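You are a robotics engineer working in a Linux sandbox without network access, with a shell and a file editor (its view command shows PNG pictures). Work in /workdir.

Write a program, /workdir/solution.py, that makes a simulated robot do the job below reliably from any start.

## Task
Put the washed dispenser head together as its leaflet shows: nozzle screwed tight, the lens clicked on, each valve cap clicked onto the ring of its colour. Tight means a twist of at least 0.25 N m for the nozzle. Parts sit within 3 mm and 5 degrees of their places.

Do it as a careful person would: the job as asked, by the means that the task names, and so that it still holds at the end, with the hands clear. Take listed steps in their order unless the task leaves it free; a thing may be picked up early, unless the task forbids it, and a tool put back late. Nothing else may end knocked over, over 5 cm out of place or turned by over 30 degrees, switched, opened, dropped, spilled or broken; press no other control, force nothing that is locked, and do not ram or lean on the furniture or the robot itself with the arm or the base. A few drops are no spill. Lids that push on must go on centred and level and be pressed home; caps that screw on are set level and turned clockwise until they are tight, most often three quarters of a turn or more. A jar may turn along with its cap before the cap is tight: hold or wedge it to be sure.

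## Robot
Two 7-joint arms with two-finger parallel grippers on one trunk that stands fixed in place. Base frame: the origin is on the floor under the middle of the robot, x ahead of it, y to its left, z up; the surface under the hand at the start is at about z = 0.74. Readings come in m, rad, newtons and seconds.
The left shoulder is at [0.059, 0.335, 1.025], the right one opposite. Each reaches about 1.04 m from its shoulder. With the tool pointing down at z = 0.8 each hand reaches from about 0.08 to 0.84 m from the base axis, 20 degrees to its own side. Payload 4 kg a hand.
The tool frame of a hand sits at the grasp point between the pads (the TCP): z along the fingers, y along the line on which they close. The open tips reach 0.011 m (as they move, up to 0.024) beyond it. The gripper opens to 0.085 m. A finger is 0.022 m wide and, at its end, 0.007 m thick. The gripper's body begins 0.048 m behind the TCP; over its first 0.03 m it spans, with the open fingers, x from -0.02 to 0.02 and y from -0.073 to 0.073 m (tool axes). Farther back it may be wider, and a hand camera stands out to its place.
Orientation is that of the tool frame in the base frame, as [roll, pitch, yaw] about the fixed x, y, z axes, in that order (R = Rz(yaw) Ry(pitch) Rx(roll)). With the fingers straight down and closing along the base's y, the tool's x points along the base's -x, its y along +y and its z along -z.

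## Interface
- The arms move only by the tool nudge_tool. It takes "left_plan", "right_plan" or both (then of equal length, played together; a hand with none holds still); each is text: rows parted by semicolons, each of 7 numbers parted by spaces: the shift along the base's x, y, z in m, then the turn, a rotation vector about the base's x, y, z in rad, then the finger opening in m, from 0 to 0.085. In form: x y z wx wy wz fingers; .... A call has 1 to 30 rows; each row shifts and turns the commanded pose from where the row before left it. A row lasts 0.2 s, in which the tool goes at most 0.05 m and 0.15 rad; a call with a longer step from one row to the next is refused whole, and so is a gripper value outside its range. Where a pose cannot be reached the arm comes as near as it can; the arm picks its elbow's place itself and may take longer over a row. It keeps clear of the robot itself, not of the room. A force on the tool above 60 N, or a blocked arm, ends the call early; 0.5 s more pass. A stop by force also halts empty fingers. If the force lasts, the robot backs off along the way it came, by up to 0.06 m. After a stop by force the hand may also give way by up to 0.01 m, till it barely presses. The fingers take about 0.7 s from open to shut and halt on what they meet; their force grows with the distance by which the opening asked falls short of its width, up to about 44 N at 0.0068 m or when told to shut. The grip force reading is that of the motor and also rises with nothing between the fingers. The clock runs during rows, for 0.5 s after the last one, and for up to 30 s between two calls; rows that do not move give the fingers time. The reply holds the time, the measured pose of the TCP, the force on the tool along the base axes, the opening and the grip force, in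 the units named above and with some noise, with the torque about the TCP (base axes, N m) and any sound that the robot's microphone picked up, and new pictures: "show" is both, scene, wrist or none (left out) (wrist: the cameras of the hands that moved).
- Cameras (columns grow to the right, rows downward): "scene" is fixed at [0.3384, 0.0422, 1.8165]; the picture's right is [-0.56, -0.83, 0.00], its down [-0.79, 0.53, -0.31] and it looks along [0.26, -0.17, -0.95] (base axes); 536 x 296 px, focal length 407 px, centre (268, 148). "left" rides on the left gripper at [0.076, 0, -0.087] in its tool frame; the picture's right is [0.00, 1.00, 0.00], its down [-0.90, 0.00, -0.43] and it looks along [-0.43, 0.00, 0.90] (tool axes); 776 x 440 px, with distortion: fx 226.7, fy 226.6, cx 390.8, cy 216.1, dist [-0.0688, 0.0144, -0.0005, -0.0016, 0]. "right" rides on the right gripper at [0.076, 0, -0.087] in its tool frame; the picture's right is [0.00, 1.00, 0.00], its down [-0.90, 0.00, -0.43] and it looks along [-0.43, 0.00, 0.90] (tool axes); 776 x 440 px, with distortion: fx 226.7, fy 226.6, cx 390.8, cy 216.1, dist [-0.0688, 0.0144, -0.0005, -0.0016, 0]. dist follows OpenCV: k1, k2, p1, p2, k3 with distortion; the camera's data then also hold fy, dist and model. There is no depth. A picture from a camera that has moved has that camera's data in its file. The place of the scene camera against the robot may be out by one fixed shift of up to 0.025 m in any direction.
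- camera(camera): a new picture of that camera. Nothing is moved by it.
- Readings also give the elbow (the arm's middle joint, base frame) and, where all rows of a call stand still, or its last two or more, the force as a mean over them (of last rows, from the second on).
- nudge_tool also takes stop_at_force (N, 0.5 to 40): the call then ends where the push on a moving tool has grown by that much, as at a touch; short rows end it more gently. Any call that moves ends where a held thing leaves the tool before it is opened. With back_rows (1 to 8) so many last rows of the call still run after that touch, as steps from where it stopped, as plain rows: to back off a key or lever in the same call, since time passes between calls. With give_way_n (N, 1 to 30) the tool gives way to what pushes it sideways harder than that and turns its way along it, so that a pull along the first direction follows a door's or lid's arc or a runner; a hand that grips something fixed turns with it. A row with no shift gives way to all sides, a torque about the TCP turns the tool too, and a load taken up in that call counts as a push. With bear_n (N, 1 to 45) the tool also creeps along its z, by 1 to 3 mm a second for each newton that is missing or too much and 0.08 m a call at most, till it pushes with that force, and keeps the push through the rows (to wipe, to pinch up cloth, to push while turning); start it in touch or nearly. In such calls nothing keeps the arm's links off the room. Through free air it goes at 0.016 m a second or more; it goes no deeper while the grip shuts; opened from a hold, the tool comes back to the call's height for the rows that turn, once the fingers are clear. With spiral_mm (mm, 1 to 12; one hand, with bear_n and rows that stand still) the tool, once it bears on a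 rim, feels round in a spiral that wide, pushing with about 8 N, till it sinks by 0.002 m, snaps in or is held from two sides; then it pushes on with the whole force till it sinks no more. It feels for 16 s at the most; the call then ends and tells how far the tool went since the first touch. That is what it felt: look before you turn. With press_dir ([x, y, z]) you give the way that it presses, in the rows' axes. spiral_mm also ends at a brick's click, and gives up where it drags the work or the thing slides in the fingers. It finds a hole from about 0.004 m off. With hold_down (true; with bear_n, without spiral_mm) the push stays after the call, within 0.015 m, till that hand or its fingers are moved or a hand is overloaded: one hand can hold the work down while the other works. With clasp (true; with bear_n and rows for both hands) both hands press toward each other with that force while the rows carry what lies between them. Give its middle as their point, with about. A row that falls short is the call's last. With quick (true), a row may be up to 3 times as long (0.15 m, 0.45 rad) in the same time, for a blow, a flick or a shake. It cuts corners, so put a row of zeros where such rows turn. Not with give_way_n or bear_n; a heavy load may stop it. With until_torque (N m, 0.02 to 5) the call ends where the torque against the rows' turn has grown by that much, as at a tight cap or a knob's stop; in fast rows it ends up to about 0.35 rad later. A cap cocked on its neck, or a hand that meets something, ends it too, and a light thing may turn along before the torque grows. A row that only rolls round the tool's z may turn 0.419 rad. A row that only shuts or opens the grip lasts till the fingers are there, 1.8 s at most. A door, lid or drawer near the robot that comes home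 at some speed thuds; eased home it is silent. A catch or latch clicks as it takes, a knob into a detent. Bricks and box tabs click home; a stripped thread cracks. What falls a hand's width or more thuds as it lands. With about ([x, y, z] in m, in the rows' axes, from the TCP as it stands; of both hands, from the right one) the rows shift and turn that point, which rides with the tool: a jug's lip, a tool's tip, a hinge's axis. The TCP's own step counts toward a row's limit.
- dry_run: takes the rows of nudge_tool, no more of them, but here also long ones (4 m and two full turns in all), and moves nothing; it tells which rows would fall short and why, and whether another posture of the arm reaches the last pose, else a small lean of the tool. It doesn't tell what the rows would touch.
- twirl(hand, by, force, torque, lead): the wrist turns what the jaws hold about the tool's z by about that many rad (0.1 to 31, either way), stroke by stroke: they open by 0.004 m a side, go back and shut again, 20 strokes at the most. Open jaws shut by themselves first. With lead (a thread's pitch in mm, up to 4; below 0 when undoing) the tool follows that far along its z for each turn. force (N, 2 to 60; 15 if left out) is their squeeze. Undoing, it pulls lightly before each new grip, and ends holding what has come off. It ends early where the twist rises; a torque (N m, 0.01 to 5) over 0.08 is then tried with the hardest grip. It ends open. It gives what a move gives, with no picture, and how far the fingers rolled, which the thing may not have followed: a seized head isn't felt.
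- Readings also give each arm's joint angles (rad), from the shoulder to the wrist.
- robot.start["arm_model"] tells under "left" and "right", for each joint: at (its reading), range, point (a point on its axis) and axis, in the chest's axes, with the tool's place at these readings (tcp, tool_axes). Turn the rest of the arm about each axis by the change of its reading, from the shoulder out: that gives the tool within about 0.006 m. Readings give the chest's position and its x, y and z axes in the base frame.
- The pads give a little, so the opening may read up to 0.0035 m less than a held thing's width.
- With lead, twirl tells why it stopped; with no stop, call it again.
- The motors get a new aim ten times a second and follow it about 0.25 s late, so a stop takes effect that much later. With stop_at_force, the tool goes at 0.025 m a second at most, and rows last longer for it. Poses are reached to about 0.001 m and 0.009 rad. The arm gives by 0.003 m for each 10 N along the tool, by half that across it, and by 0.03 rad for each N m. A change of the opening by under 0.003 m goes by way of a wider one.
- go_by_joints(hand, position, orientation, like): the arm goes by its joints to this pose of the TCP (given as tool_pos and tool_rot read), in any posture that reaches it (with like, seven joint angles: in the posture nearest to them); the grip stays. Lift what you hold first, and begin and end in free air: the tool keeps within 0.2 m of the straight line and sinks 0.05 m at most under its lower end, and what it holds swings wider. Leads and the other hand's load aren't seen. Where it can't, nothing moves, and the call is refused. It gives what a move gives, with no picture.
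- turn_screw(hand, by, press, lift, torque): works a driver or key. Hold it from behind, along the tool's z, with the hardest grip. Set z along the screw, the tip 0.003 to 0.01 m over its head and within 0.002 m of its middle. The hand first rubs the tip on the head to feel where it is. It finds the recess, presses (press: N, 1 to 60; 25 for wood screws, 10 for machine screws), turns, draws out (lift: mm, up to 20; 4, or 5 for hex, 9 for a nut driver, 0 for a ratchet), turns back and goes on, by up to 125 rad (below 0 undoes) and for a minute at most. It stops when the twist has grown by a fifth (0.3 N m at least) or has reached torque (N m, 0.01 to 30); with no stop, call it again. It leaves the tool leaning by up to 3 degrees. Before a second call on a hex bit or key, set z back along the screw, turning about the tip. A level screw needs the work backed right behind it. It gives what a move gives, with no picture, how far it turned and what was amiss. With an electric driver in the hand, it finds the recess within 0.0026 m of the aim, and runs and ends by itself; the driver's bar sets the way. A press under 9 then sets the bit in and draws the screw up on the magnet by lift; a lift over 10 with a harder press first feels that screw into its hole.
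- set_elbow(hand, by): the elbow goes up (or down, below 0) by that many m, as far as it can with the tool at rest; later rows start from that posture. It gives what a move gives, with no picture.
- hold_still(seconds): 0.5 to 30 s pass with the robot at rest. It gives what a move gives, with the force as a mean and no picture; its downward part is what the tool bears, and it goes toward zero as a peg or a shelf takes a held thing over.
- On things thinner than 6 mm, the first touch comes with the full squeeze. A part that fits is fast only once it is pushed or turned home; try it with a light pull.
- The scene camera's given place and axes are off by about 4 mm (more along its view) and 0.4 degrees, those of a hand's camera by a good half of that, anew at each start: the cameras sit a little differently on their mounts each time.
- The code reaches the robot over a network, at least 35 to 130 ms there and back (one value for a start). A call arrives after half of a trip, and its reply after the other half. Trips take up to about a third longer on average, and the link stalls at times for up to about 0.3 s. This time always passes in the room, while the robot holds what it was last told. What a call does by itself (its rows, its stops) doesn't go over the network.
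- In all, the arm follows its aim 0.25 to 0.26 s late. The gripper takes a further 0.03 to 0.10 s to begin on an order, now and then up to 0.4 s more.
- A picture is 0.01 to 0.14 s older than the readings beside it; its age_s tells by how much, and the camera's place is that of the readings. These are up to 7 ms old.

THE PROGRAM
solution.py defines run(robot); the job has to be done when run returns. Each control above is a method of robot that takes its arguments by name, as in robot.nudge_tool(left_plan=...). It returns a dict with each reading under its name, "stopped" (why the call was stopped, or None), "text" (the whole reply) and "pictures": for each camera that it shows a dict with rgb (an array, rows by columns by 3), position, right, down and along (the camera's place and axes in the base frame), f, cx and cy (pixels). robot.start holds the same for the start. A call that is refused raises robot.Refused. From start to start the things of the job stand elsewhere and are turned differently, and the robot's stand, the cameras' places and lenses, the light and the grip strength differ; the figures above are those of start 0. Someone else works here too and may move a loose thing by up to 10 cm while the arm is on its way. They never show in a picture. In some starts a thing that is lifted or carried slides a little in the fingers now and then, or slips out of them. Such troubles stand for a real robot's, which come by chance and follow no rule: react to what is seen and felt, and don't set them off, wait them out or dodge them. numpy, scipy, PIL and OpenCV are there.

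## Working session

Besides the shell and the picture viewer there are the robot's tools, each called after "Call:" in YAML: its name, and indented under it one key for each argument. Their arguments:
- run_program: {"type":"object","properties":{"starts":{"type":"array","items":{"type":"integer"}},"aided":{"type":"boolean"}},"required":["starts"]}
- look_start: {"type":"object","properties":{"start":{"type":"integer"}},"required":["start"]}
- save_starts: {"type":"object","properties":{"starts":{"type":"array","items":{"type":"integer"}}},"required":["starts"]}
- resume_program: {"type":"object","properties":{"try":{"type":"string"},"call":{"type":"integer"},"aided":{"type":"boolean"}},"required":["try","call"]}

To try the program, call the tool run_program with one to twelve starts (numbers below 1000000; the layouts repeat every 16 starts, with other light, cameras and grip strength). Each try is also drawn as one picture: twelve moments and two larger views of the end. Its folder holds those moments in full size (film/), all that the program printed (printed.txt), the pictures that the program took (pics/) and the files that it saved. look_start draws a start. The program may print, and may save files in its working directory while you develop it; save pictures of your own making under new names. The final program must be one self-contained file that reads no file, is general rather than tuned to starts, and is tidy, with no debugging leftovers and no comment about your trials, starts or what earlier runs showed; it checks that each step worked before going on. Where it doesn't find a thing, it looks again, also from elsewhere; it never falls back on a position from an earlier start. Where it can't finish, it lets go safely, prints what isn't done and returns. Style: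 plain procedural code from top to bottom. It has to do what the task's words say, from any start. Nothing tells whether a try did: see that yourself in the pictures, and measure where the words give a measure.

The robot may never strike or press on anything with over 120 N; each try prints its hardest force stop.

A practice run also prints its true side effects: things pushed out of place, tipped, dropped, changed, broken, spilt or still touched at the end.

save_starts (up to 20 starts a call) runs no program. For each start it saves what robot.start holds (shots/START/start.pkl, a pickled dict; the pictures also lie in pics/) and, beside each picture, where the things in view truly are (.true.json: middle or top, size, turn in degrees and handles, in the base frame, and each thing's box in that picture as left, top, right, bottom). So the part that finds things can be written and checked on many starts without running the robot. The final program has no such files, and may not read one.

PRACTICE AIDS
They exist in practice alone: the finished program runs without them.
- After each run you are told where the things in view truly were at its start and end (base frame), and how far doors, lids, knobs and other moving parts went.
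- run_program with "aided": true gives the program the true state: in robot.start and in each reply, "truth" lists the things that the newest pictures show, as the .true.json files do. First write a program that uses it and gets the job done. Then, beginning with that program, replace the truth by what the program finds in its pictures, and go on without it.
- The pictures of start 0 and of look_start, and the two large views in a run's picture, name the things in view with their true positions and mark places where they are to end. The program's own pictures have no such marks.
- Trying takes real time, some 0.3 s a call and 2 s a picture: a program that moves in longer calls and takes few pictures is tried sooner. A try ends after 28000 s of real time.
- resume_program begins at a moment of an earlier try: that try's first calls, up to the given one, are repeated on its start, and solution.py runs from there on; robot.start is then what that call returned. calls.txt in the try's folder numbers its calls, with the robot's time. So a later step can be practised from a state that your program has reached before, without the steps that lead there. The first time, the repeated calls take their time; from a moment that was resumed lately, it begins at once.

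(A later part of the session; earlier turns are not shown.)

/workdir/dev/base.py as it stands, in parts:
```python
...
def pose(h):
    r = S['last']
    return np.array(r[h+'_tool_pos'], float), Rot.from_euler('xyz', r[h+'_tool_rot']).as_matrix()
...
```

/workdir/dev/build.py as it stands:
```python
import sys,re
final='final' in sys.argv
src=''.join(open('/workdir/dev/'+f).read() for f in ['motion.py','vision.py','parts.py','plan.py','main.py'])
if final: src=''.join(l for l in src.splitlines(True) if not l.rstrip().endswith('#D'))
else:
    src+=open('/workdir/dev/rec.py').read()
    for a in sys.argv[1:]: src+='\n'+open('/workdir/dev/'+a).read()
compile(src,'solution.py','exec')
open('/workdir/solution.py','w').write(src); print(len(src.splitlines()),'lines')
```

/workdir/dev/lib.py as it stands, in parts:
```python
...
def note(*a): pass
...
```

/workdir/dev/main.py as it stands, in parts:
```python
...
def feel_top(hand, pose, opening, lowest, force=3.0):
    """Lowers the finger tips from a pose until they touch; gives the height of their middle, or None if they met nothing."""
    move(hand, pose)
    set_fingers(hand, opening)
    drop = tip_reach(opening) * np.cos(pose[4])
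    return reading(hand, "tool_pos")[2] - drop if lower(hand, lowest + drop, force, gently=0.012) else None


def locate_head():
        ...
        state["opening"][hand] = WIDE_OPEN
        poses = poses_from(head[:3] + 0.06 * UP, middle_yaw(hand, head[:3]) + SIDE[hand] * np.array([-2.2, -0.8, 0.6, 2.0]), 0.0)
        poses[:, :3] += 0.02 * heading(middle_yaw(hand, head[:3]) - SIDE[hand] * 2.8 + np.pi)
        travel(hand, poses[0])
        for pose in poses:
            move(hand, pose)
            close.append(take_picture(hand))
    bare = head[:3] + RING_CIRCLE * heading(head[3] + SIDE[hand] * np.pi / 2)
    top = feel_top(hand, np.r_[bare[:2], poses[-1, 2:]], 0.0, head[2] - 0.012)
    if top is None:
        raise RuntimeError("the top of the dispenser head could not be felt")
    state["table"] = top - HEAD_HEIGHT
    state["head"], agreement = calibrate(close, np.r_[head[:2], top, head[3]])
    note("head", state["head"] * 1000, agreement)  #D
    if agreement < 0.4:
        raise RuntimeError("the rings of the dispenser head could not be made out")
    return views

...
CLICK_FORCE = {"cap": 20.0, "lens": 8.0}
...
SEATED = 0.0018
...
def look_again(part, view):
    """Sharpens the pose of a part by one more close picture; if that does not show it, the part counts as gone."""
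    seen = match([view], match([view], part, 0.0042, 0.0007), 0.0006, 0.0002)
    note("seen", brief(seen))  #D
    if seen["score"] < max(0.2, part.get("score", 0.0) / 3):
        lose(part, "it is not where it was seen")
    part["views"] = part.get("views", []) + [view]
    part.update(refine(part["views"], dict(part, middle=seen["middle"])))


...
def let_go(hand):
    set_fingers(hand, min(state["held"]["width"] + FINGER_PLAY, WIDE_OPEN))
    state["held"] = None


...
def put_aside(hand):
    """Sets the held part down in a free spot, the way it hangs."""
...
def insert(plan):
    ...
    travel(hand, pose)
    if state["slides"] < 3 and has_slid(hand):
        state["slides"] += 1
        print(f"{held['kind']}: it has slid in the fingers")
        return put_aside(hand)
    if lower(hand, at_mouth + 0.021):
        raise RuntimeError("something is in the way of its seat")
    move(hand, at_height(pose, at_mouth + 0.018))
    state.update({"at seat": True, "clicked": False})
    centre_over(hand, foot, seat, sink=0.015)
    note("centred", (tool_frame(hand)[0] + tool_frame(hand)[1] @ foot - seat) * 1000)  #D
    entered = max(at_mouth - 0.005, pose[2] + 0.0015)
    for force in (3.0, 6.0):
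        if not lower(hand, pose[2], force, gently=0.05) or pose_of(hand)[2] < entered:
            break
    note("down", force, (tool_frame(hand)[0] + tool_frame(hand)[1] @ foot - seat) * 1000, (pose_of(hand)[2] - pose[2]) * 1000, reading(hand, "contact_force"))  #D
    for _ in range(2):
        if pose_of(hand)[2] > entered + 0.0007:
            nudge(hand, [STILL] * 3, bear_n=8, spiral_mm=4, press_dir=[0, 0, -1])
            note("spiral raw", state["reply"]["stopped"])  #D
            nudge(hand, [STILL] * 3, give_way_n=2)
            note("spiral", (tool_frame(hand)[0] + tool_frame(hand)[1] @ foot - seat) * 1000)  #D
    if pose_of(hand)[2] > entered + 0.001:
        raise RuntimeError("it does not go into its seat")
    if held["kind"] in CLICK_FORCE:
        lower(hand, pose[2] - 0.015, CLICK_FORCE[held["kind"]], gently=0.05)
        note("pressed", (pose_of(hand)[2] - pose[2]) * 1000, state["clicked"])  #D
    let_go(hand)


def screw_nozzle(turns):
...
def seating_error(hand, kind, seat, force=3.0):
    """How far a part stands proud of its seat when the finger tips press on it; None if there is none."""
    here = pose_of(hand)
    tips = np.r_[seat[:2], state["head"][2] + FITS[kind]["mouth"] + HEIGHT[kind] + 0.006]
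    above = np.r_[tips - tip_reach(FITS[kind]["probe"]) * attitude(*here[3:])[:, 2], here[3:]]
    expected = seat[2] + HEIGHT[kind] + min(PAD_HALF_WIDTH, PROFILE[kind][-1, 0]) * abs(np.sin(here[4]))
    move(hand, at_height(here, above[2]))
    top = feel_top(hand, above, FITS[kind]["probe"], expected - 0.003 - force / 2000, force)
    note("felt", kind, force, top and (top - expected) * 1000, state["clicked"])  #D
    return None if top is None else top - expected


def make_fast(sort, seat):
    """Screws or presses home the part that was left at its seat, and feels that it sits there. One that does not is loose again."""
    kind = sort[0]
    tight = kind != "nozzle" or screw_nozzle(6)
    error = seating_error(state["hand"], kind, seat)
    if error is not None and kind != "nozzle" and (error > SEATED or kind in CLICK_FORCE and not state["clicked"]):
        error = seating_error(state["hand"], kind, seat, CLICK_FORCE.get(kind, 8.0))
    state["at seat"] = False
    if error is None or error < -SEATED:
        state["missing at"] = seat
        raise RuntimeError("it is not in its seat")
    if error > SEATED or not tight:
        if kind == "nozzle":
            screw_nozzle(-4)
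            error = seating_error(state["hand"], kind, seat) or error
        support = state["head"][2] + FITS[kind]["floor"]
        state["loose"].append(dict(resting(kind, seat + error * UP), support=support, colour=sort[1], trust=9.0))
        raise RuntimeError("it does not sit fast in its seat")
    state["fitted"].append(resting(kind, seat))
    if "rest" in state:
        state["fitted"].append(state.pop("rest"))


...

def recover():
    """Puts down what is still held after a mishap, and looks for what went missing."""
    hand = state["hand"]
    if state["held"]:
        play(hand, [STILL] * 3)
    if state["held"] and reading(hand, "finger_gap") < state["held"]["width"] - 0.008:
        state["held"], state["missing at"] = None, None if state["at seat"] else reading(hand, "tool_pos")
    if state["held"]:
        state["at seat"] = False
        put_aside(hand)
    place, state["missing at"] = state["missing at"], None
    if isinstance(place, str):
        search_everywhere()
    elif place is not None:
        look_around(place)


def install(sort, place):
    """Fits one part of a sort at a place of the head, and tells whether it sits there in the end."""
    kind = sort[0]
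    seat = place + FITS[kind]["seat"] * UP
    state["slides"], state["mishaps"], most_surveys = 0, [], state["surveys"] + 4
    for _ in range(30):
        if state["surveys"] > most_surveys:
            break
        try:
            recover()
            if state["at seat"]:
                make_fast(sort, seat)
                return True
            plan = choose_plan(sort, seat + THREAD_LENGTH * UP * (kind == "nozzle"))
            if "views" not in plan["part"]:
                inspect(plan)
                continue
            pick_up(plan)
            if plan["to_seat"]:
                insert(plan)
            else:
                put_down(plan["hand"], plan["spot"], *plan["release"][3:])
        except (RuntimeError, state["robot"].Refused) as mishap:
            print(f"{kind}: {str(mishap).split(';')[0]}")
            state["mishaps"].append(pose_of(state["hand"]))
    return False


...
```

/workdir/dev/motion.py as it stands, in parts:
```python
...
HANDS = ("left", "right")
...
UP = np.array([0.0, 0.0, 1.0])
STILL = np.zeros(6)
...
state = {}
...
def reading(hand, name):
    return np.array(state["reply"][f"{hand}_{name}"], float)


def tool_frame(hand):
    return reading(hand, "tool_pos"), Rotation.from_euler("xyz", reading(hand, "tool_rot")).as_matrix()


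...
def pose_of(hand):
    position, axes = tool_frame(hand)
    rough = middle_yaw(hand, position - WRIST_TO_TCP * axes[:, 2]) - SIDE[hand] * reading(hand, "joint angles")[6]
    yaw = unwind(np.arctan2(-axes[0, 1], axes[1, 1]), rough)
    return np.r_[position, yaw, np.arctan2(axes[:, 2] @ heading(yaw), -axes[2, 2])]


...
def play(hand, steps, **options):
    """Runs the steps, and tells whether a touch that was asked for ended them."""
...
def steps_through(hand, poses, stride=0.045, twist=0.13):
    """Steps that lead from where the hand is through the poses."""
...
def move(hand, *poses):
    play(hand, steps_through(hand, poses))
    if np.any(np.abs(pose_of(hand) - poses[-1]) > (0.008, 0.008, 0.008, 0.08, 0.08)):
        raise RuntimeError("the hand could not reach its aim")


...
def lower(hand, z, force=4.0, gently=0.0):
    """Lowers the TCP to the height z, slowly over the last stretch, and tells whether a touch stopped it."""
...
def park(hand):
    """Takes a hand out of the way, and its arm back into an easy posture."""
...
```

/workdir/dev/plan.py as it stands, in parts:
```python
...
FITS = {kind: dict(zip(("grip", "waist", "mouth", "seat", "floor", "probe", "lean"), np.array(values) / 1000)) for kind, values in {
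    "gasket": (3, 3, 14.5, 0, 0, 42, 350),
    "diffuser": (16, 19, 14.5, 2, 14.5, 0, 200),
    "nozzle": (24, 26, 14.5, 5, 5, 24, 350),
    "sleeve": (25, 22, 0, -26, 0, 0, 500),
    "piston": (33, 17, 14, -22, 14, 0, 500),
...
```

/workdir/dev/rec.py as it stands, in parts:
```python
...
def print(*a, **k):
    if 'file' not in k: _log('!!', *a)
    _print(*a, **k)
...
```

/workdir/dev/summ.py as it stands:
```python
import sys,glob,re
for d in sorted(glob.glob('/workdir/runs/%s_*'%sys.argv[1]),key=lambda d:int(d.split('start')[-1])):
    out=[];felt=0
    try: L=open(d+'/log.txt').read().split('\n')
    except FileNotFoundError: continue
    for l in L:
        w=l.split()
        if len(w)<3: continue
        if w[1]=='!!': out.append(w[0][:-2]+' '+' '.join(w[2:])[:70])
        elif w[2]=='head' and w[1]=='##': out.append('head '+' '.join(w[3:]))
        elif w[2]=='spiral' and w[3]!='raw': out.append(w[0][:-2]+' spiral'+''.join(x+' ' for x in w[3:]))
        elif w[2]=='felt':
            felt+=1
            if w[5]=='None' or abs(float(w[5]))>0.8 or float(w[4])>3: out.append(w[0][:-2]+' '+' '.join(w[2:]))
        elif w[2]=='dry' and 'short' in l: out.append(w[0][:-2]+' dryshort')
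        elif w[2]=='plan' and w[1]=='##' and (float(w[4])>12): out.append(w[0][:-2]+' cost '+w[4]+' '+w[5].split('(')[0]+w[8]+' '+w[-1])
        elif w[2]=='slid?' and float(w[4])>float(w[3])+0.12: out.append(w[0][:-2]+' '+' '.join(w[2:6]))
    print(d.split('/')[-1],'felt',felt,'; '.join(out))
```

```bash
cd /workdir/dev; cat > t35.py <<'E'
import glob,re,collections,numpy as np
S=collections.defaultdict(list)
for f in glob.glob('/workdir/runs/01[234]_*/log.txt'):
    stage=0;last=''
    L=[l for l in open(f) if '##' in l or '!!' in l]
    for i,l in enumerate(L):
        m=re.search(r'## seen (\w+)/\w*\(.* t(\d+) d\S+ s(\S+) T(\S+)\)',l)
        if '## plan' in l: stage=1 if 'dry' in L[i-1] else 0
        if m:
            # followed by a hold before any mishap?
            ok=next((('## held' in x) for x in L[i+1:] if '## held' in x or '!!' in x),False)
            S[(stage,ok)].append((float(m[3]),m[1],m[2],float(m[4]),f.split('/')[3])); stage+=1
for k in sorted(S):
    v=sorted(S[k]); print(k,len(v),np.percentile([x[0] for x in v],[0,1,5,50]).round(2)); print('   ',[x[:4] for x in (v[:8] if k[1] else v[::-1][:22])])
E
python t35.py; python summ.py 014 | cut -c1-900
```

```text
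(0, False) 29 [-0.02 -0.01  0.02  0.36]
    [(0.88, 'lens', '0', 3.9), (0.85, 'diffuser', '0', 5.6), (0.83, 'cap', '0', 6.9), (0.83, 'cap', '0', 6.6), (0.8, 'cap', '0', 5.9), (0.79, 'cap', '0', 6.3), (0.79, 'cap', '0', 6.2), (0.76, 'nozzle', '0', 7.7), (0.75, 'nozzle', '0', 5.1), (0.71, 'nozzle', '0', 6.1), (0.59, 'piston', '85', 5.0), (0.58, 'piston', '85', 3.0), (0.51, 'piston', '85', 2.0), (0.41, 'diffuser', '90', 1.3), (0.36, 'diffuser', '90', 2.4), (0.33, 'diffuser', '0', 1.2), (0.31, 'diffuser', '0', 1.3), (0.27, 'piston', '0', 5.0), (0.27, 'diffuser', '0', 1.6), (0.26, 'diffuser', '0', 0.7), (0.25, 'nozzle', '90', 2.2), (0.25, 'diffuser', '0', 1.4)]
(0, True) 551 [0.36 0.5  0.61 0.8 ]
    [(0.36, 'piston', '85', 2.8), (0.37, 'piston', '85', 3.0), (0.42, 'piston', '85', 4.1), (0.47, 'piston', '85', 4.3), (0.49, 'piston', '85', 3.7), (0.5, 'piston', '85', 4.3), (0.51, 'piston', '0', 4.9), (0.52, 'piston', '85', 5.0)]
(1, False) 23 [0.05 0.06 0.09 0.29]
    [(0.79, 'lens', '0', 3.9), (0.79, 'cap', '0', 6.3), (0.74, 'diffuser', '0', 5.6), (0.74, 'cap', '0', 6.9), (0.71, 'cap', '0', 6.2), (0.71, 'cap', '0', 5.9), (0.69, 'cap', '0', 6.6), (0.53, 'piston', '85', 3.0), (0.52, 'piston', '85', 5.0), (0.52, 'piston', '85', 2.0), (0.31, 'diffuser', '0', 1.3), (0.29, 'diffuser', '0', 1.4), (0.22, 'piston', '0', 5.0), (0.21, 'diffuser', '0', 0.7), (0.2, 'nozzle', '90', 2.2), (0.2, 'diffuser', '90', 1.3), (0.19, 'diffuser', '0', 1.2), (0.17, 'diffuser', '0', 1.6), (0.16, 'diffuser', '90', 2.4), (0.1, 'nozzle', '0', 6.1), (0.09, 'nozzle', '0', 7.7), (0.09, 'nozzle', '0', 5.1)]
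(1, True) 551 [0.29 0.33 0.4  0.58]
    [(0.29, 'piston', '0', 4.2), (0.31, 'piston', '0', 3.5), (0.31, 'piston', '0', 3.8), (0.32, 'piston', '0', 4.4), (0.33, 'piston', '0', 3.6), (0.33, 'piston', '0', 3.7), (0.33, 'piston', '0', 3.8), (0.35, 'sleeve', '0', 3.7)]
(2, False) 7 [0.12 0.12 0.12 0.14]
    [(0.33, 'lens', '0', 3.9), (0.25, 'cap', '0', 6.2), (0.17, 'cap', '0', 6.3), (0.14, 'diffuser', '0', 5.6), (0.12, 'cap', '0', 6.9), (0.12, 'cap', '0', 6.6), (0.12, 'cap', '0', 5.9)]
(2, True) 551 [0.35 0.38 0.44 0.57]
    [(0.35, 'piston', '85', 3.7), (0.36, 'sleeve', '0', 5.0), (0.36, 'sleeve', '0', 5.3), (0.37, 'sleeve', '0', 4.2), (0.37, 'sleeve', '0', 5.2), (0.38, 'piston', '0', 3.9), (0.38, 'piston', '0', 5.0), (0.38, 'sleeve', '0', 4.5)]
014_start19 felt 2 head [631.97 -19.72 795.28 1.47] 0.65; 241 felt diffuser 3.00 None False; 241 diffuser: it is not in its seat; 255 cost 82.40 diffuser/t0 True; 274 cost 80.90 diffuser/t0 True; 283 diffuser: the fingers met something on the way down; 295 cost 21.90 diffuser/t90 False; 305 cost 18.20 diffuser/t90 False; 312 diffuser: it is not where it was seen; 325 cost 83.10 diffuser/t0 True; 340 cost 84.50 diffuser/t0 True; 349 diffuser: the fingers met something on the way down; 369 cost 24.30 diffuser/t90 False; 386 cost 19.80 diffuser/t90 False; 391 diffuser: it is not where it was seen; 410 diffuser: neither hand can take it; 410 cost 84.10 diffuser/t0 True; 425 cost 86.10 diffuser/t0 True; 434 diffuser: it is not where it was seen; 448 diffuser: none is in sight; 590 diffuser: it is not where it was seen; 620 diffuser: the fingers met something on the way down; 635 diffuser: non
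014_start29 felt 16 head [631.98 -19.93 794.98 0.93] 0.70; 789 spiral[-0.41 0.47 1.2 ] ; 976 The dispenser head is together.
014_start37 felt 16 head [581.98 130.02 795.08 -0.59] 0.79; 812 cap: it is not where it was seen; 967 spiral[0.51 0.11 1.1 ] ; 1032 The dispenser head is together.
014_start43 felt 16 head [582. 80.01 795.18 -0.18] 0.80; 675 cost 19.70 piston/t85 False; 680 cost 19.60 piston/t85 False; 863 spiral[-0.04 0.01 -0.11] ; 1003 spiral[ 0.4 -0.36 -0.2 ] ; 1018 The dispenser head is together.
014_start51 felt 16 head [632.07 -19.78 795.18 -0.6 ] 0.65; 192 spiral[-0.16 -0.02 5.3 ] ; 622 piston: stopped in row 12 (left hand): the held thing left the tool; 667 piston: stopped in row 7 (right hand): the held thing left the tool; 725 cost 19.10 piston/t85 False; 740 cost 17.60 piston/t85 False; 815 slid? 0.04 0.54 5.60; 815 piston: it has slid in the fingers; 858 piston: none is in sight; 915 cost 29.90 piston/t85 False; 940 cost 29.60 piston/t85 False; 958 piston: stopped in row 9 (right hand): the held thing left the tool; 1102 cap: the hand could not reach its aim; 1227 cap: the hand could not reach its aim; 1251 slid? 0.62 0.77 -0.80; 1278 The dispenser head is together.
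014_start52 felt 16 head [582. 30.26 795.08 -0.05] 0.76; 265 slid? 0.10 0.32 5.60; 265 nozzle: it has slid in the fingers; 964 The dispenser head is together.
014_start54 felt 16 head [582.01 130. 795.28 -0.34] 0.80; 433 spiral[-0.17 1.06 9.4 ] ; 793 slid? 0.69 0.81 -0.40; 962 felt lens 3.00 -0.90 True; 969 The dispenser head is together.
014_start55 felt 16 head [581.99 -69.77 794.98 0.6 ] 0.80; 798 spiral[0.14 0.51 1.1 ] ; 803 cap: the hand could not reach its aim; 930 cap: the hand could not reach its aim; 982 spiral[ 0.48 0.1 -0.21] ; 997 The dispenser head is together.
014_start56 felt 16 head [582.06 30.24 795.18 -0.09] 0.75; 214 diffuser: it is not where it was seen; 289 slid? 0.11 0.38 4.80; 289 nozzle: it has slid in the fingers; 530 spiral[ 0.12 -0.19 8.81] ; 995 The dispenser head is together.
014_start58 felt 16 head [632.01 29.97 795.08 -1.23] 0.68; 943 The dispenser head is together.
014_start59 felt 16 head [581.95 80.23 794.98 -0.71] 0.80; 235 spiral[-0.09 0.8 3.2 ] ; 249 nozzle: it is not where it was seen; 278 nozzle: it is not where it was seen; 742 cost 20.20 piston/t85 False; 746 cost 19.60 piston/t85 False; 822 slid? 0.33 0.62 2.40; 822 piston: it has slid in the fingers; 953 spiral[-0.02 -0.93 0.9 ] ; 1104 The dispenser head is together.
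014_start61 felt 16 head [631.99 -19.72 795.18 -0.54] 0.65; 246 nozzle: it is not where it was seen; 503 spiral[ 0.29 -0.89 8.4 ] ; 836 spiral[ 0.49 -0.17 1.3 ] ; 928 spiral[-0.62 -0.49 1.47] ; 978 felt lens 3.00 -0.90 True; 986 The dispenser head is together.
```

```bash
cd /workdir/runs/; awk '$1>600 && $1<1075' 014_start51/log.txt | grep -E "##|!!|left the" | grep -v "dry\|centred\|seen" | cut -c1-330; echo;  awk '$1>240 && $1<310' 014_start59/log.txt | grep -E "##|!!" | grep -v "dry\|centred" | cut -c1-200
```

```text
 600.7 ## felt piston 3.00 -0.02 False
 600.7 ## plan left 2.50 piston/(617.7 354.7 764 t0 d0 s0.58 T4.5) [0.62 0.35 0.79 0.87 0.  ] [ 0.59 -0.06  0.83  0.87  0.  ] True
 607.1 ## plan left 2.00 piston/(617.4 354.5 764 t0 d0 s0.73 T4.5) [0.62 0.35 0.79 0.87 0.  ] [ 0.59 -0.06  0.83  0.87  0.  ] True
 618.0 ## held [ 0.09  0.   23.92] [ 0. -0. -1.] 16.30
 619.0   c308 nudge l 12  [596.2 -22.9 925.2] [-2.9 -2.8 -0.8] 0.0 [ 0.4  1.  -0.6  0.8  0.4  1.5  1.5] heard: thud | stopped in row 12 (left hand): the held thing left the tool; the commanded pose is now the measured one
 622.0 !! piston: stopped in row 12 (left hand): the held thing left the tool
 634.9 ## found ['piston/(595.9 116.8 748 t85 d-108 s0.49 T4.3)', 'lens/(542.6 -136.7 751 t0 d0 s0.68 T3.9)']
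 634.9 ## plan right 8.30 piston/(769.9 -65.7 764 t0 d0 s0.55 T4.4) [ 0.77 -0.07  0.79 -2.62 -0.3 ] [ 0.59 -0.06  0.84 -2.44 -0.3 ] True
 652.1 ## plan right 6.80 piston/(770.3 -65.2 764 t0 d0 s0.71 T4.4) [ 0.77 -0.07  0.79 -2.62 -0.3 ] [ 0.59 -0.06  0.84 -2.44 -0.3 ] True
 663.8 ## held [-3.01  0.   23.6 ] [ 0.3  -0.   -0.95] 16.10
 664.8   c332 nudge r 7  [589.3 -58.  923.9] [ 0.2 -0.4  0.2] 0.0 [ 0.2  0.6 -0.4  1.5  0.3  0.8  0. ] heard: thud | stopped in row 7 (right hand): the held thing left the tool; the commanded pose is now the measured one
 667.0 !! piston: stopped in row 7 (right hand): the held thing left the tool
 681.5 ## found ['lens/(542.1 -136.6 751 t0 d0 s0.74 T4.2)']
 681.5 ## plan right 10.80 piston/(781.2 -5.5 764 t0 d0 s0.42 T2.9) [ 0.78 -0.01  0.79 -2.27 -0.45] [ 0.59 -0.06  0.84 -2.27 -0.45] True
 690.3 ## plan right 10.40 piston/(782.0 -5.2 764 t0 d0 s0.76 T2.9) [ 0.78 -0.01  0.79 -2.27 -0.45] [ 0.59 -0.06  0.84 -2.27 -0.45] True
 702.4 ## held [-3.33  0.   23.16] [ 0.43 -0.01 -0.9 ] 16.90
 708.8 ## slid? 0.64 0.65 -0.40 [-1.37  0.06  1.23]
 718.7 ## down 3.00 [ 1.22  0.81 18.59] 0.98 [ 0.3  0.1 -0.7]
 725.6 ## felt piston 3.00 -0.40 False
 725.6 ## plan left 19.10 piston/(595.9 116.8 748 t85 d-108 s0.49 T4.3) [0.59 0.12 0.76 2.83 0.  ] [0.42 0.13 0.76 1.57 0.  ] False
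 740.5 ## plan left 17.60 piston/(596.0 116.8 748 t85 d-108 s0.47 T4.3) [0.59 0.12 0.76 2.83 0.  ] [0.42 0.13 0.76 1.57 0.  ] False
 752.5 ## held [ 6.43  0.   15.47] [ 0.01  1.   -0.08] 48.50
 765.3 ## plan left 6.60 piston/(418.9 120.4 748 t85 d-179 s0.00 T5.0) [0.42 0.12 0.77 0.01 0.35] [ 0.43  0.06  0.76  0.87 -1.13] False
 770.1 ## plan left 6.20 piston/(419.3 121.0 748 t85 d179 s0.55 T5.0) [ 0.42  0.12  0.77 -0.01  0.35] [ 0.43  0.06  0.76  0.87 -1.13] False
 781.5 ## held [ 7.96  0.   19.32] [ 0.91 -0.   -0.42] 10.70
 796.3 ## plan left 1.90 piston/(420.4 42.2 764 t0 d0 s0.00 T5.0) [0.42 0.04 0.79 0.87 0.  ] [0.59 0.02 0.83 2.27 0.  ] True
 800.1 ## plan left 1.90 piston/(420.4 42.4 764 t0 d0 s0.75 T5.0) [0.42 0.04 0.79 0.87 0.  ] [0.59 0.02 0.83 2.27 0.  ] True
 810.5 ## held [ 1.    0.   25.62] [-0. -0. -1.] 16.40
 815.9 ## slid? 0.04 0.54 5.60 [1.41 0.02 8.08]
 815.9 !! piston: it has slid in the fingers
 824.9 ## plan left 1.90 piston/(420.2 40.0 764 t0 d0 s0.00 T5.0) [0.42 0.04 0.79 2.27 0.  ] [0.59 0.02 0.83 2.27 0.  ] True
 827.2 ## plan left 1.90 piston/(419.7 40.0 764 t0 d0 s0.70 T5.0) [0.42 0.04 0.79 2.27 0.  ] [0.59 0.02 0.83 2.27 0.  ] True
 837.3 ## held [ 0.4   0.   24.83] [ 0.    0.01 -1.  ] 16.50
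 841.2 ## slid? 0.66 0.66 0.00 [-0.99  0.01  1.5 ]
 852.0 ## down 3.00 [ 0.97 -1.3  13.09] 0.35 [-0.6  1.5 -1.3]
 858.9 ## felt piston 3.00 -0.25 False
 858.9 !! piston: none is in sight
 915.0 ## found ['cap/ora(662.4 -370.0 756 t0 d0 s0.76 T6.6)', 'cap/yel(492.5 -363.1 756 t0 d0 s0.73 T6.5)', 'cap/blu(477.7 -273.1 756 t0 d0 s0.71 T6.3)', 'cap/red(732.1 -343.1 756 t0 d0 s0.71 T6.3)', 'piston/(793.7 -70.2 748 t85 d-24 s0.49 T4.3)', 'lens/(542.3 -136.7 751 t0 d0 s0.69 T4.0)', 'cap/ora(860.0 605.9 754 t90 d-39 s0.
 915.0 ## plan right 29.90 piston/(793.7 -70.2 748 t85 d-24 s0.49 T4.3) [ 0.79 -0.08  0.77 -1.98 -0.6 ] [ 0.44 -0.17  0.77 -4.19 -0.6 ] False
 940.1 ## plan right 29.60 piston/(796.4 -72.1 748 t85 d-24 s0.50 T4.3) [ 0.78 -0.07  0.77 -3.55 -0.6 ] [ 0.44  0.04  0.77 -0.17 -0.6 ] False
 955.5 ## held [ 2.38  0.   26.66] [0.87 0.   0.48] 11.40
 956.5   c494 nudge r 30  [690.5 -62.  927. ] [ 0.5 -0.9  0.2] 0.0 [ 0.8  0.8  0.5  1.3  0.2  0.7 -1. ] stopped in row 9 (right hand): the held thing left the tool; the commanded pose is now the measured one
 958.7 !! piston: stopped in row 9 (right hand): the held thing left the tool
 977.0 ## found ['piston/(810.5 15.1 748 t85 d127 s0.43 T4.1)', 'piston/(568.7 63.0 748 t85 d-176 s0.33 T1.9)', 'piston/(713.4 43.3 748 t85 d91 s0.32 T1.8)']
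 977.0 ## plan left 8.80 piston/(810.5 15.1 748 t85 d127 s0.43 T4.1) [ 0.81  0.02  0.76  2.22 -0.93] [0.43 0.1  0.77 1.92 0.55] False
 992.8 ## plan left 7.20 piston/(810.1 16.6 748 t85 d131 s0.47 T4.1) [ 0.81  0.02  0.76  2.28 -1.13] [0.43 0.03 0.77 2.27 0.35] False
1005.7 ## held [-12.3    0.    11.98] [-0.34  0.   -0.94] 10.70
1020.9 ## plan left 3.80 piston/(419.7 40.3 764 t0 d0 s0.00 T5.0) [0.42 0.04 0.79 0.87 0.  ] [0.67 0.02 0.83 0.87 0.  ] True
1026.1 ## plan left 3.40 piston/(421.6 38.1 764 t0 d0 s0.74 T5.0) [0.42 0.04 0.79 0.87 0.  ] [0.67 0.02 0.83 0.87 0.  ] True
1036.3 ## held [-0.75  0.   24.22] [ 0.  0. -1.] 16.70
1040.9 ## slid? 0.69 0.72 0.80 [ 0.89 -0.    0.12]
1051.2 ## down 3.00 [-0.18 -1.25 14.2 ] 0.85 [ 0.  -0.4 -1.1]
1058.4 ## felt piston 3.00 -0.25 False
1058.4 ## plan right 3.30 cap/ora(662.4 -370.0 756 t0 d0 s0.76 T6.6) [ 0.66 -0.37  0.77 -0.87  0.  ] [ 0.67 -0.06  0.83 -0.87  0.  ] True
1071.1 ## plan right 1.80 cap/ora(662.2 -370.2 756 t0 d0 s0.84 T6.6) [ 0.66 -0.37  0.77 -0.87  0.  ] [ 0.67 -0.06  0.83 -0.87  0.  ] True

 241.0 ## felt diffuser 3.00 -0.02 False
 241.0 ## plan right 1.40 nozzle/(482.5 -157.2 772 t0 d0 s0.72 T7.7) [ 0.48 -0.16  0.78 -2.44  0.  ] [ 0.58  0.08  0.84 -2.44  0.  ] True
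 245.4 ## seen nozzle/(482.8 -157.4 772 t0 d0 s0.76 T7.7)
 245.4 ## plan right 1.40 nozzle/(482.9 -157.5 772 t0 d0 s0.76 T7.7) [ 0.48 -0.16  0.78 -2.44  0.  ] [ 0.58  0.08  0.84 -2.44  0.  ] True
 249.4 ## seen nozzle/(481.6 -159.7 772 t0 d0 s0.09 T7.7)
 249.4 !! nozzle: it is not where it was seen
 264.3 ## found ['cap/yel(555.3 -76.6 756 t0 d0 s0.76 T6.9)', 'piston/(380.1 -195.9 764 t0 d0 s0.36 T2.2)', 'nozzle/(412.4 -126.3 765 t90 d105 s0.29 T2.2)']
 264.3 ## plan right 5.80 nozzle/(412.4 -126.3 765 t90 d105 s0.29 T2.2) [ 0.41 -0.13  0.78 -1.32  0.35] [ 0.34 -0.07  0.77 -1.4  -1.22] False
 273.5 ## seen nozzle/(411.2 -126.1 765 t90 d105 s0.25 T2.2)
 273.5 ## plan right 5.40 nozzle/(411.0 -126.1 765 t90 d103 s0.25 T2.2) [ 0.41 -0.13  0.78 -1.34  0.35] [ 0.34 -0.07  0.77 -1.4  -1.22] False
 278.1 ## seen nozzle/(411.2 -122.1 765 t90 d103 s0.20 T2.2)
 278.1 !! nozzle: it is not where it was seen
 290.1 ## found ['nozzle/(407.6 -120.5 772 t0 d0 s0.70 T6.4)', 'cap/yel(553.8 -77.4 756 t0 d-180 s0.63 T6.1)']
 290.1 ## plan right 1.90 nozzle/(407.6 -120.5 772 t0 d0 s0.70 T6.4) [ 0.41 -0.12  0.78 -0.17  0.  ] [ 0.58  0.08  0.84 -0.17  0.  ] True
 297.0 ## seen nozzle/(407.6 -120.3 772 t0 d0 s0.78 T6.4)
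 297.0 ## plan right 1.90 nozzle/(407.6 -120.4 772 t0 d0 s0.78 T6.4) [ 0.41 -0.12  0.78 -0.17  0.  ] [ 0.58  0.08  0.84 -0.17  0.  ] True
 300.4 ## seen nozzle/(407.4 -120.4 772 t0 d0 s0.58 T6.4)
 305.9 ## seen nozzle/(407.8 -120.2 772 t0 d0 s0.49 T6.4)
 308.3 ## held [-0.42  0.    5.12] [-0.  0. -1.] 51.40
```

```bash
cd /workdir/dev; cat > ed.py <<'E'
def sub(f,a,b):
    s=open(f).read(); assert s.count(a)==1,(f,a,s.count(a)); open(f,'w').write(s.replace(a,b))
E
python - <<'E'
from ed import sub
sub('motion.py','''    play(hand, steps_through(hand, poses))
    if np.any(np.abs(pose_of(hand) - poses[-1]) > (0.008, 0.008, 0.008, 0.08, 0.08)):
        raise RuntimeError("the hand could not reach its aim")
''','''    """Takes a hand through the poses, with a second go at the last one if it falls short."""
    for way in (poses, poses[-1:]):
        play(hand, steps_through(hand, way))
        if np.all(np.abs(pose_of(hand) - poses[-1]) < (0.006, 0.006, 0.006, 0.06, 0.06)):
            return
    raise RuntimeError("the hand could not reach its aim")
''')
sub('main.py','''    """Lowers the finger tips from a pose until they touch; gives the height of their middle, or None if they met nothing."""''',
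'''    """Lowers the finger tips from a pose until they touch or are at the lowest height; gives the height of their middle."""''')
sub('main.py','''    return reading(hand, "tool_pos")[2] - drop if lower(hand, lowest + drop, force, gently=0.012) else None
''','''    lower(hand, lowest + drop, force, gently=0.024)
    return reading(hand, "tool_pos")[2] - drop
''')
sub('main.py','''0.0, head[2] - 0.012)
    if top is None:''','''0.0, head[2] - 0.018)
    if abs(top - head[2]) > 0.012:''')
sub('main.py','''when the finger tips press on it; None if there is none."""''','''when the finger tips press on it; well below 0 if there is none."""''')
sub('main.py','''expected - 0.003 - force / 2000, force)
    note("felt", kind, force, top and (top - expected) * 1000, state["clicked"])  #D
    return None if top is None else top - expected
''','''expected - 0.008 - force / 2000, force)
    note("felt", kind, force, (top - expected) * 1000, state["clicked"])  #D
    return top - expected
''')
sub('main.py','''    if error is not None and kind != "nozzle" and (error > SEATED or''','''    if kind != "nozzle" and (abs(error) > SEATED or''')
sub('main.py','''    if error is None or error < -SEATED:''','''    if error < -SEATED:''')
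sub('main.py','''seating_error(state["hand"], kind, seat) or error''','''seating_error(state["hand"], kind, seat)''')
sub('main.py','''    if seen["score"] < max(0.2, part.get("score", 0.0) / 3):''','''    if seen["score"] < max(0.2 if part["trust"] > 2.5 else 0.3, part.get("score", 0.0) / 3):''')
sub('main.py','''def recover():
    """Puts down what is still held after a mishap, and looks for what went missing."""
    hand = state["hand"]
    if state["held"]:
        play(hand, [STILL] * 3)
    if state["held"] and reading(hand, "finger_gap") < state["held"]["width"] - 0.008:
        state["held"], state["missing at"] = None, None if state["at seat"] else reading(hand, "tool_pos")
    if state["held"]:
        state["at seat"] = False
        put_aside(hand)
    place,''','''def empty_hand():
    """Puts down what is still held after a mishap, or notes where it slipped out."""
    hand = state["hand"]
    if not state["held"]:
        return
    play(hand, [STILL] * 3)
    if reading(hand, "finger_gap") < state["held"]["width"] - 0.008:
        state["held"], state["missing at"] = None, None if state["at seat"] else reading(hand, "tool_pos")
    else:
        state["at seat"] = False
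        put_aside(hand)


def look_for_missing():
    place,''')
sub('main.py','''            recover()
''','''            empty_hand()
            look_for_missing()
''')
sub('main.py','''        if state["held"]:
            put_aside(state["hand"])
    except (RuntimeError, robot.Refused) as mishap:
        print(mishap)
    if state["hand"]:
        park(state["hand"])
''','''    except Exception as mishap:
        print(mishap)
        import traceback; note(traceback.format_exc())  #D
    for _ in range(3):
        try:
            empty_hand()
            park(state["hand"] or HANDS[0])
            break
        except (RuntimeError, robot.Refused) as mishap:
            print(mishap)
''')
E
sed -n '/^def make_fast/,/^def choose_plan/p' main.py; python build.py
```

```text
def make_fast(sort, seat):
    """Screws or presses home the part that was left at its seat, and feels that it sits there. One that does not is loose again."""
    kind = sort[0]
    tight = kind != "nozzle" or screw_nozzle(6)
    error = seating_error(state["hand"], kind, seat)
    if kind != "nozzle" and (abs(error) > SEATED or kind in CLICK_FORCE and not state["clicked"]):
        error = seating_error(state["hand"], kind, seat, CLICK_FORCE.get(kind, 8.0))
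    state["at seat"] = False
    if error < -SEATED:
        state["missing at"] = seat
        raise RuntimeError("it is not in its seat")
    if error > SEATED or not tight:
        if kind == "nozzle":
            screw_nozzle(-4)
            error = seating_error(state["hand"], kind, seat)
        support = state["head"][2] + FITS[kind]["floor"]
        state["loose"].append(dict(resting(kind, seat + error * UP), support=support, colour=sort[1], trust=9.0))
        raise RuntimeError("it does not sit fast in its seat")
    state["fitted"].append(resting(kind, seat))
    if "rest" in state:
        state["fitted"].append(state.pop("rest"))


def choose_plan(sort, seat):
1302 lines
```

```bash
cd /workdir/dev; python - <<'E'
from ed import sub
s=open('main.py').read()
a=s.index('def empty_hand():'); b=s.index('def look_for_missing')
s=s[:a]+'''def empty_hand():
    """Puts down what is still held after a mishap. What has slipped out right over its seat is felt for there first."""
    hand, held = state["hand"], state["held"]
    if not held:
        return
    play(hand, [STILL] * 3)
    if reading(hand, "finger_gap") > held["width"] - 0.008:
        return put_aside(hand)
    position, axes = tool_frame(hand)
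    state["held"], state["missing at"] = None, position
    over_seat = np.linalg.norm((position + axes @ held["middle"] - state["seat"])[:2]) < 0.012
    if over_seat and seating_error(hand, held["kind"], state["seat"]) > -SEATED:
        state["at seat"], state["missing at"] = True, None


'''+s[b:]
open('main.py','w').write(s)
sub('main.py','''def look_for_missing():
''','''def look_for_missing():
    """Looks for a part that went missing: near where it was, or else everywhere."""
''')
sub('main.py','''    state.update({"at seat": True, "clicked": False})
''','')
sub('main.py','''        note("pressed", (pose_of(hand)[2] - pose[2]) * 1000, state["clicked"])  #D
    let_go(hand)
''','''        note("pressed", (pose_of(hand)[2] - pose[2]) * 1000, state["clicked"])  #D
    let_go(hand)
    state["at seat"] = True
''')
sub('main.py','''    seat = place + FITS[kind]["seat"] * UP
    state["slides"], state["mishaps"], most_surveys = 0, [], state["surveys"] + 4
''','''    seat = place + FITS[kind]["seat"] * UP
    state.update(seat=seat, slides=0, mishaps=[], clicked=False)
    most_surveys = state["surveys"] + 4
''')
sub('main.py','''    if kind != "nozzle" and (abs(error) > SEATED or kind in CLICK_FORCE and not state["clicked"]):''',
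'''    unclicked = kind in CLICK_FORCE and not state["clicked"]
    if kind != "nozzle" and error > (-SEATED if unclicked else SEATED):''')
E
grep -n "clicked" main.py motion.py; sed -n '/^def insert/,/^def screw_nozzle/p' main.py
```

```text
main.py:258:        note("pressed", (pose_of(hand)[2] - pose[2]) * 1000, state["clicked"])  #D
main.py:290:    note("felt", kind, force, (top - expected) * 1000, state["clicked"])  #D
main.py:299:    unclicked = kind in CLICK_FORCE and not state["clicked"]
main.py:300:    if kind != "nozzle" and error > (-SEATED if unclicked else SEATED):
main.py:363:    state.update(seat=seat, slides=0, mishaps=[], clicked=False)
main.py:395:    state.update({"missing at": None, "at seat": False, "clicked": False, "opening": dict.fromkeys(HANDS, WIDE_OPEN),
motion.py:86:    state["clicked"] |= "snap" in reply["text"]
def insert(plan):
    """Brings the held part to its seat and lets it go there."""
    hand, held, seat = plan["hand"], state["held"], plan["spot"]
    fit = FITS[held["kind"]]
    foot = held["middle"] - held["axis"] * HEIGHT[held["kind"]] / 2
    pose = release_poses(held, seat, plan["floor"], plan["release"][3], np.arctan2(-held["axis"][0], -held["axis"][2]))
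    at_mouth = state["head"][2] + fit["mouth"] - attitude(*pose[3:])[2] @ foot
    travel(hand, pose)
    if state["slides"] < 3 and has_slid(hand):
        state["slides"] += 1
        print(f"{held['kind']}: it has slid in the fingers")
        return put_aside(hand)
    if lower(hand, at_mouth + 0.021):
        raise RuntimeError("something is in the way of its seat")
    move(hand, at_height(pose, at_mouth + 0.018))
    centre_over(hand, foot, seat, sink=0.015)
    note("centred", (tool_frame(hand)[0] + tool_frame(hand)[1] @ foot - seat) * 1000)  #D
    entered = max(at_mouth - 0.005, pose[2] + 0.0015)
    for force in (3.0, 6.0):
        if not lower(hand, pose[2], force, gently=0.05) or pose_of(hand)[2] < entered:
            break
    note("down", force, (tool_frame(hand)[0] + tool_frame(hand)[1] @ foot - seat) * 1000, (pose_of(hand)[2] - pose[2]) * 1000, reading(hand, "contact_force"))  #D
    for _ in range(2):
        if pose_of(hand)[2] > entered + 0.0007:
            nudge(hand, [STILL] * 3, bear_n=8, spiral_mm=4, press_dir=[0, 0, -1])
            note("spiral raw", state["reply"]["stopped"])  #D
            nudge(hand, [STILL] * 3, give_way_n=2)
            note("spiral", (tool_frame(hand)[0] + tool_frame(hand)[1] @ foot - seat) * 1000)  #D
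    if pose_of(hand)[2] > entered + 0.001:
        raise RuntimeError("it does not go into its seat")
    if held["kind"] in CLICK_FORCE:
        lower(hand, pose[2] - 0.015, CLICK_FORCE[held["kind"]], gently=0.05)
        note("pressed", (pose_of(hand)[2] - pose[2]) * 1000, state["clicked"])  #D
    let_go(hand)
    state["at seat"] = True


def screw_nozzle(turns):
```

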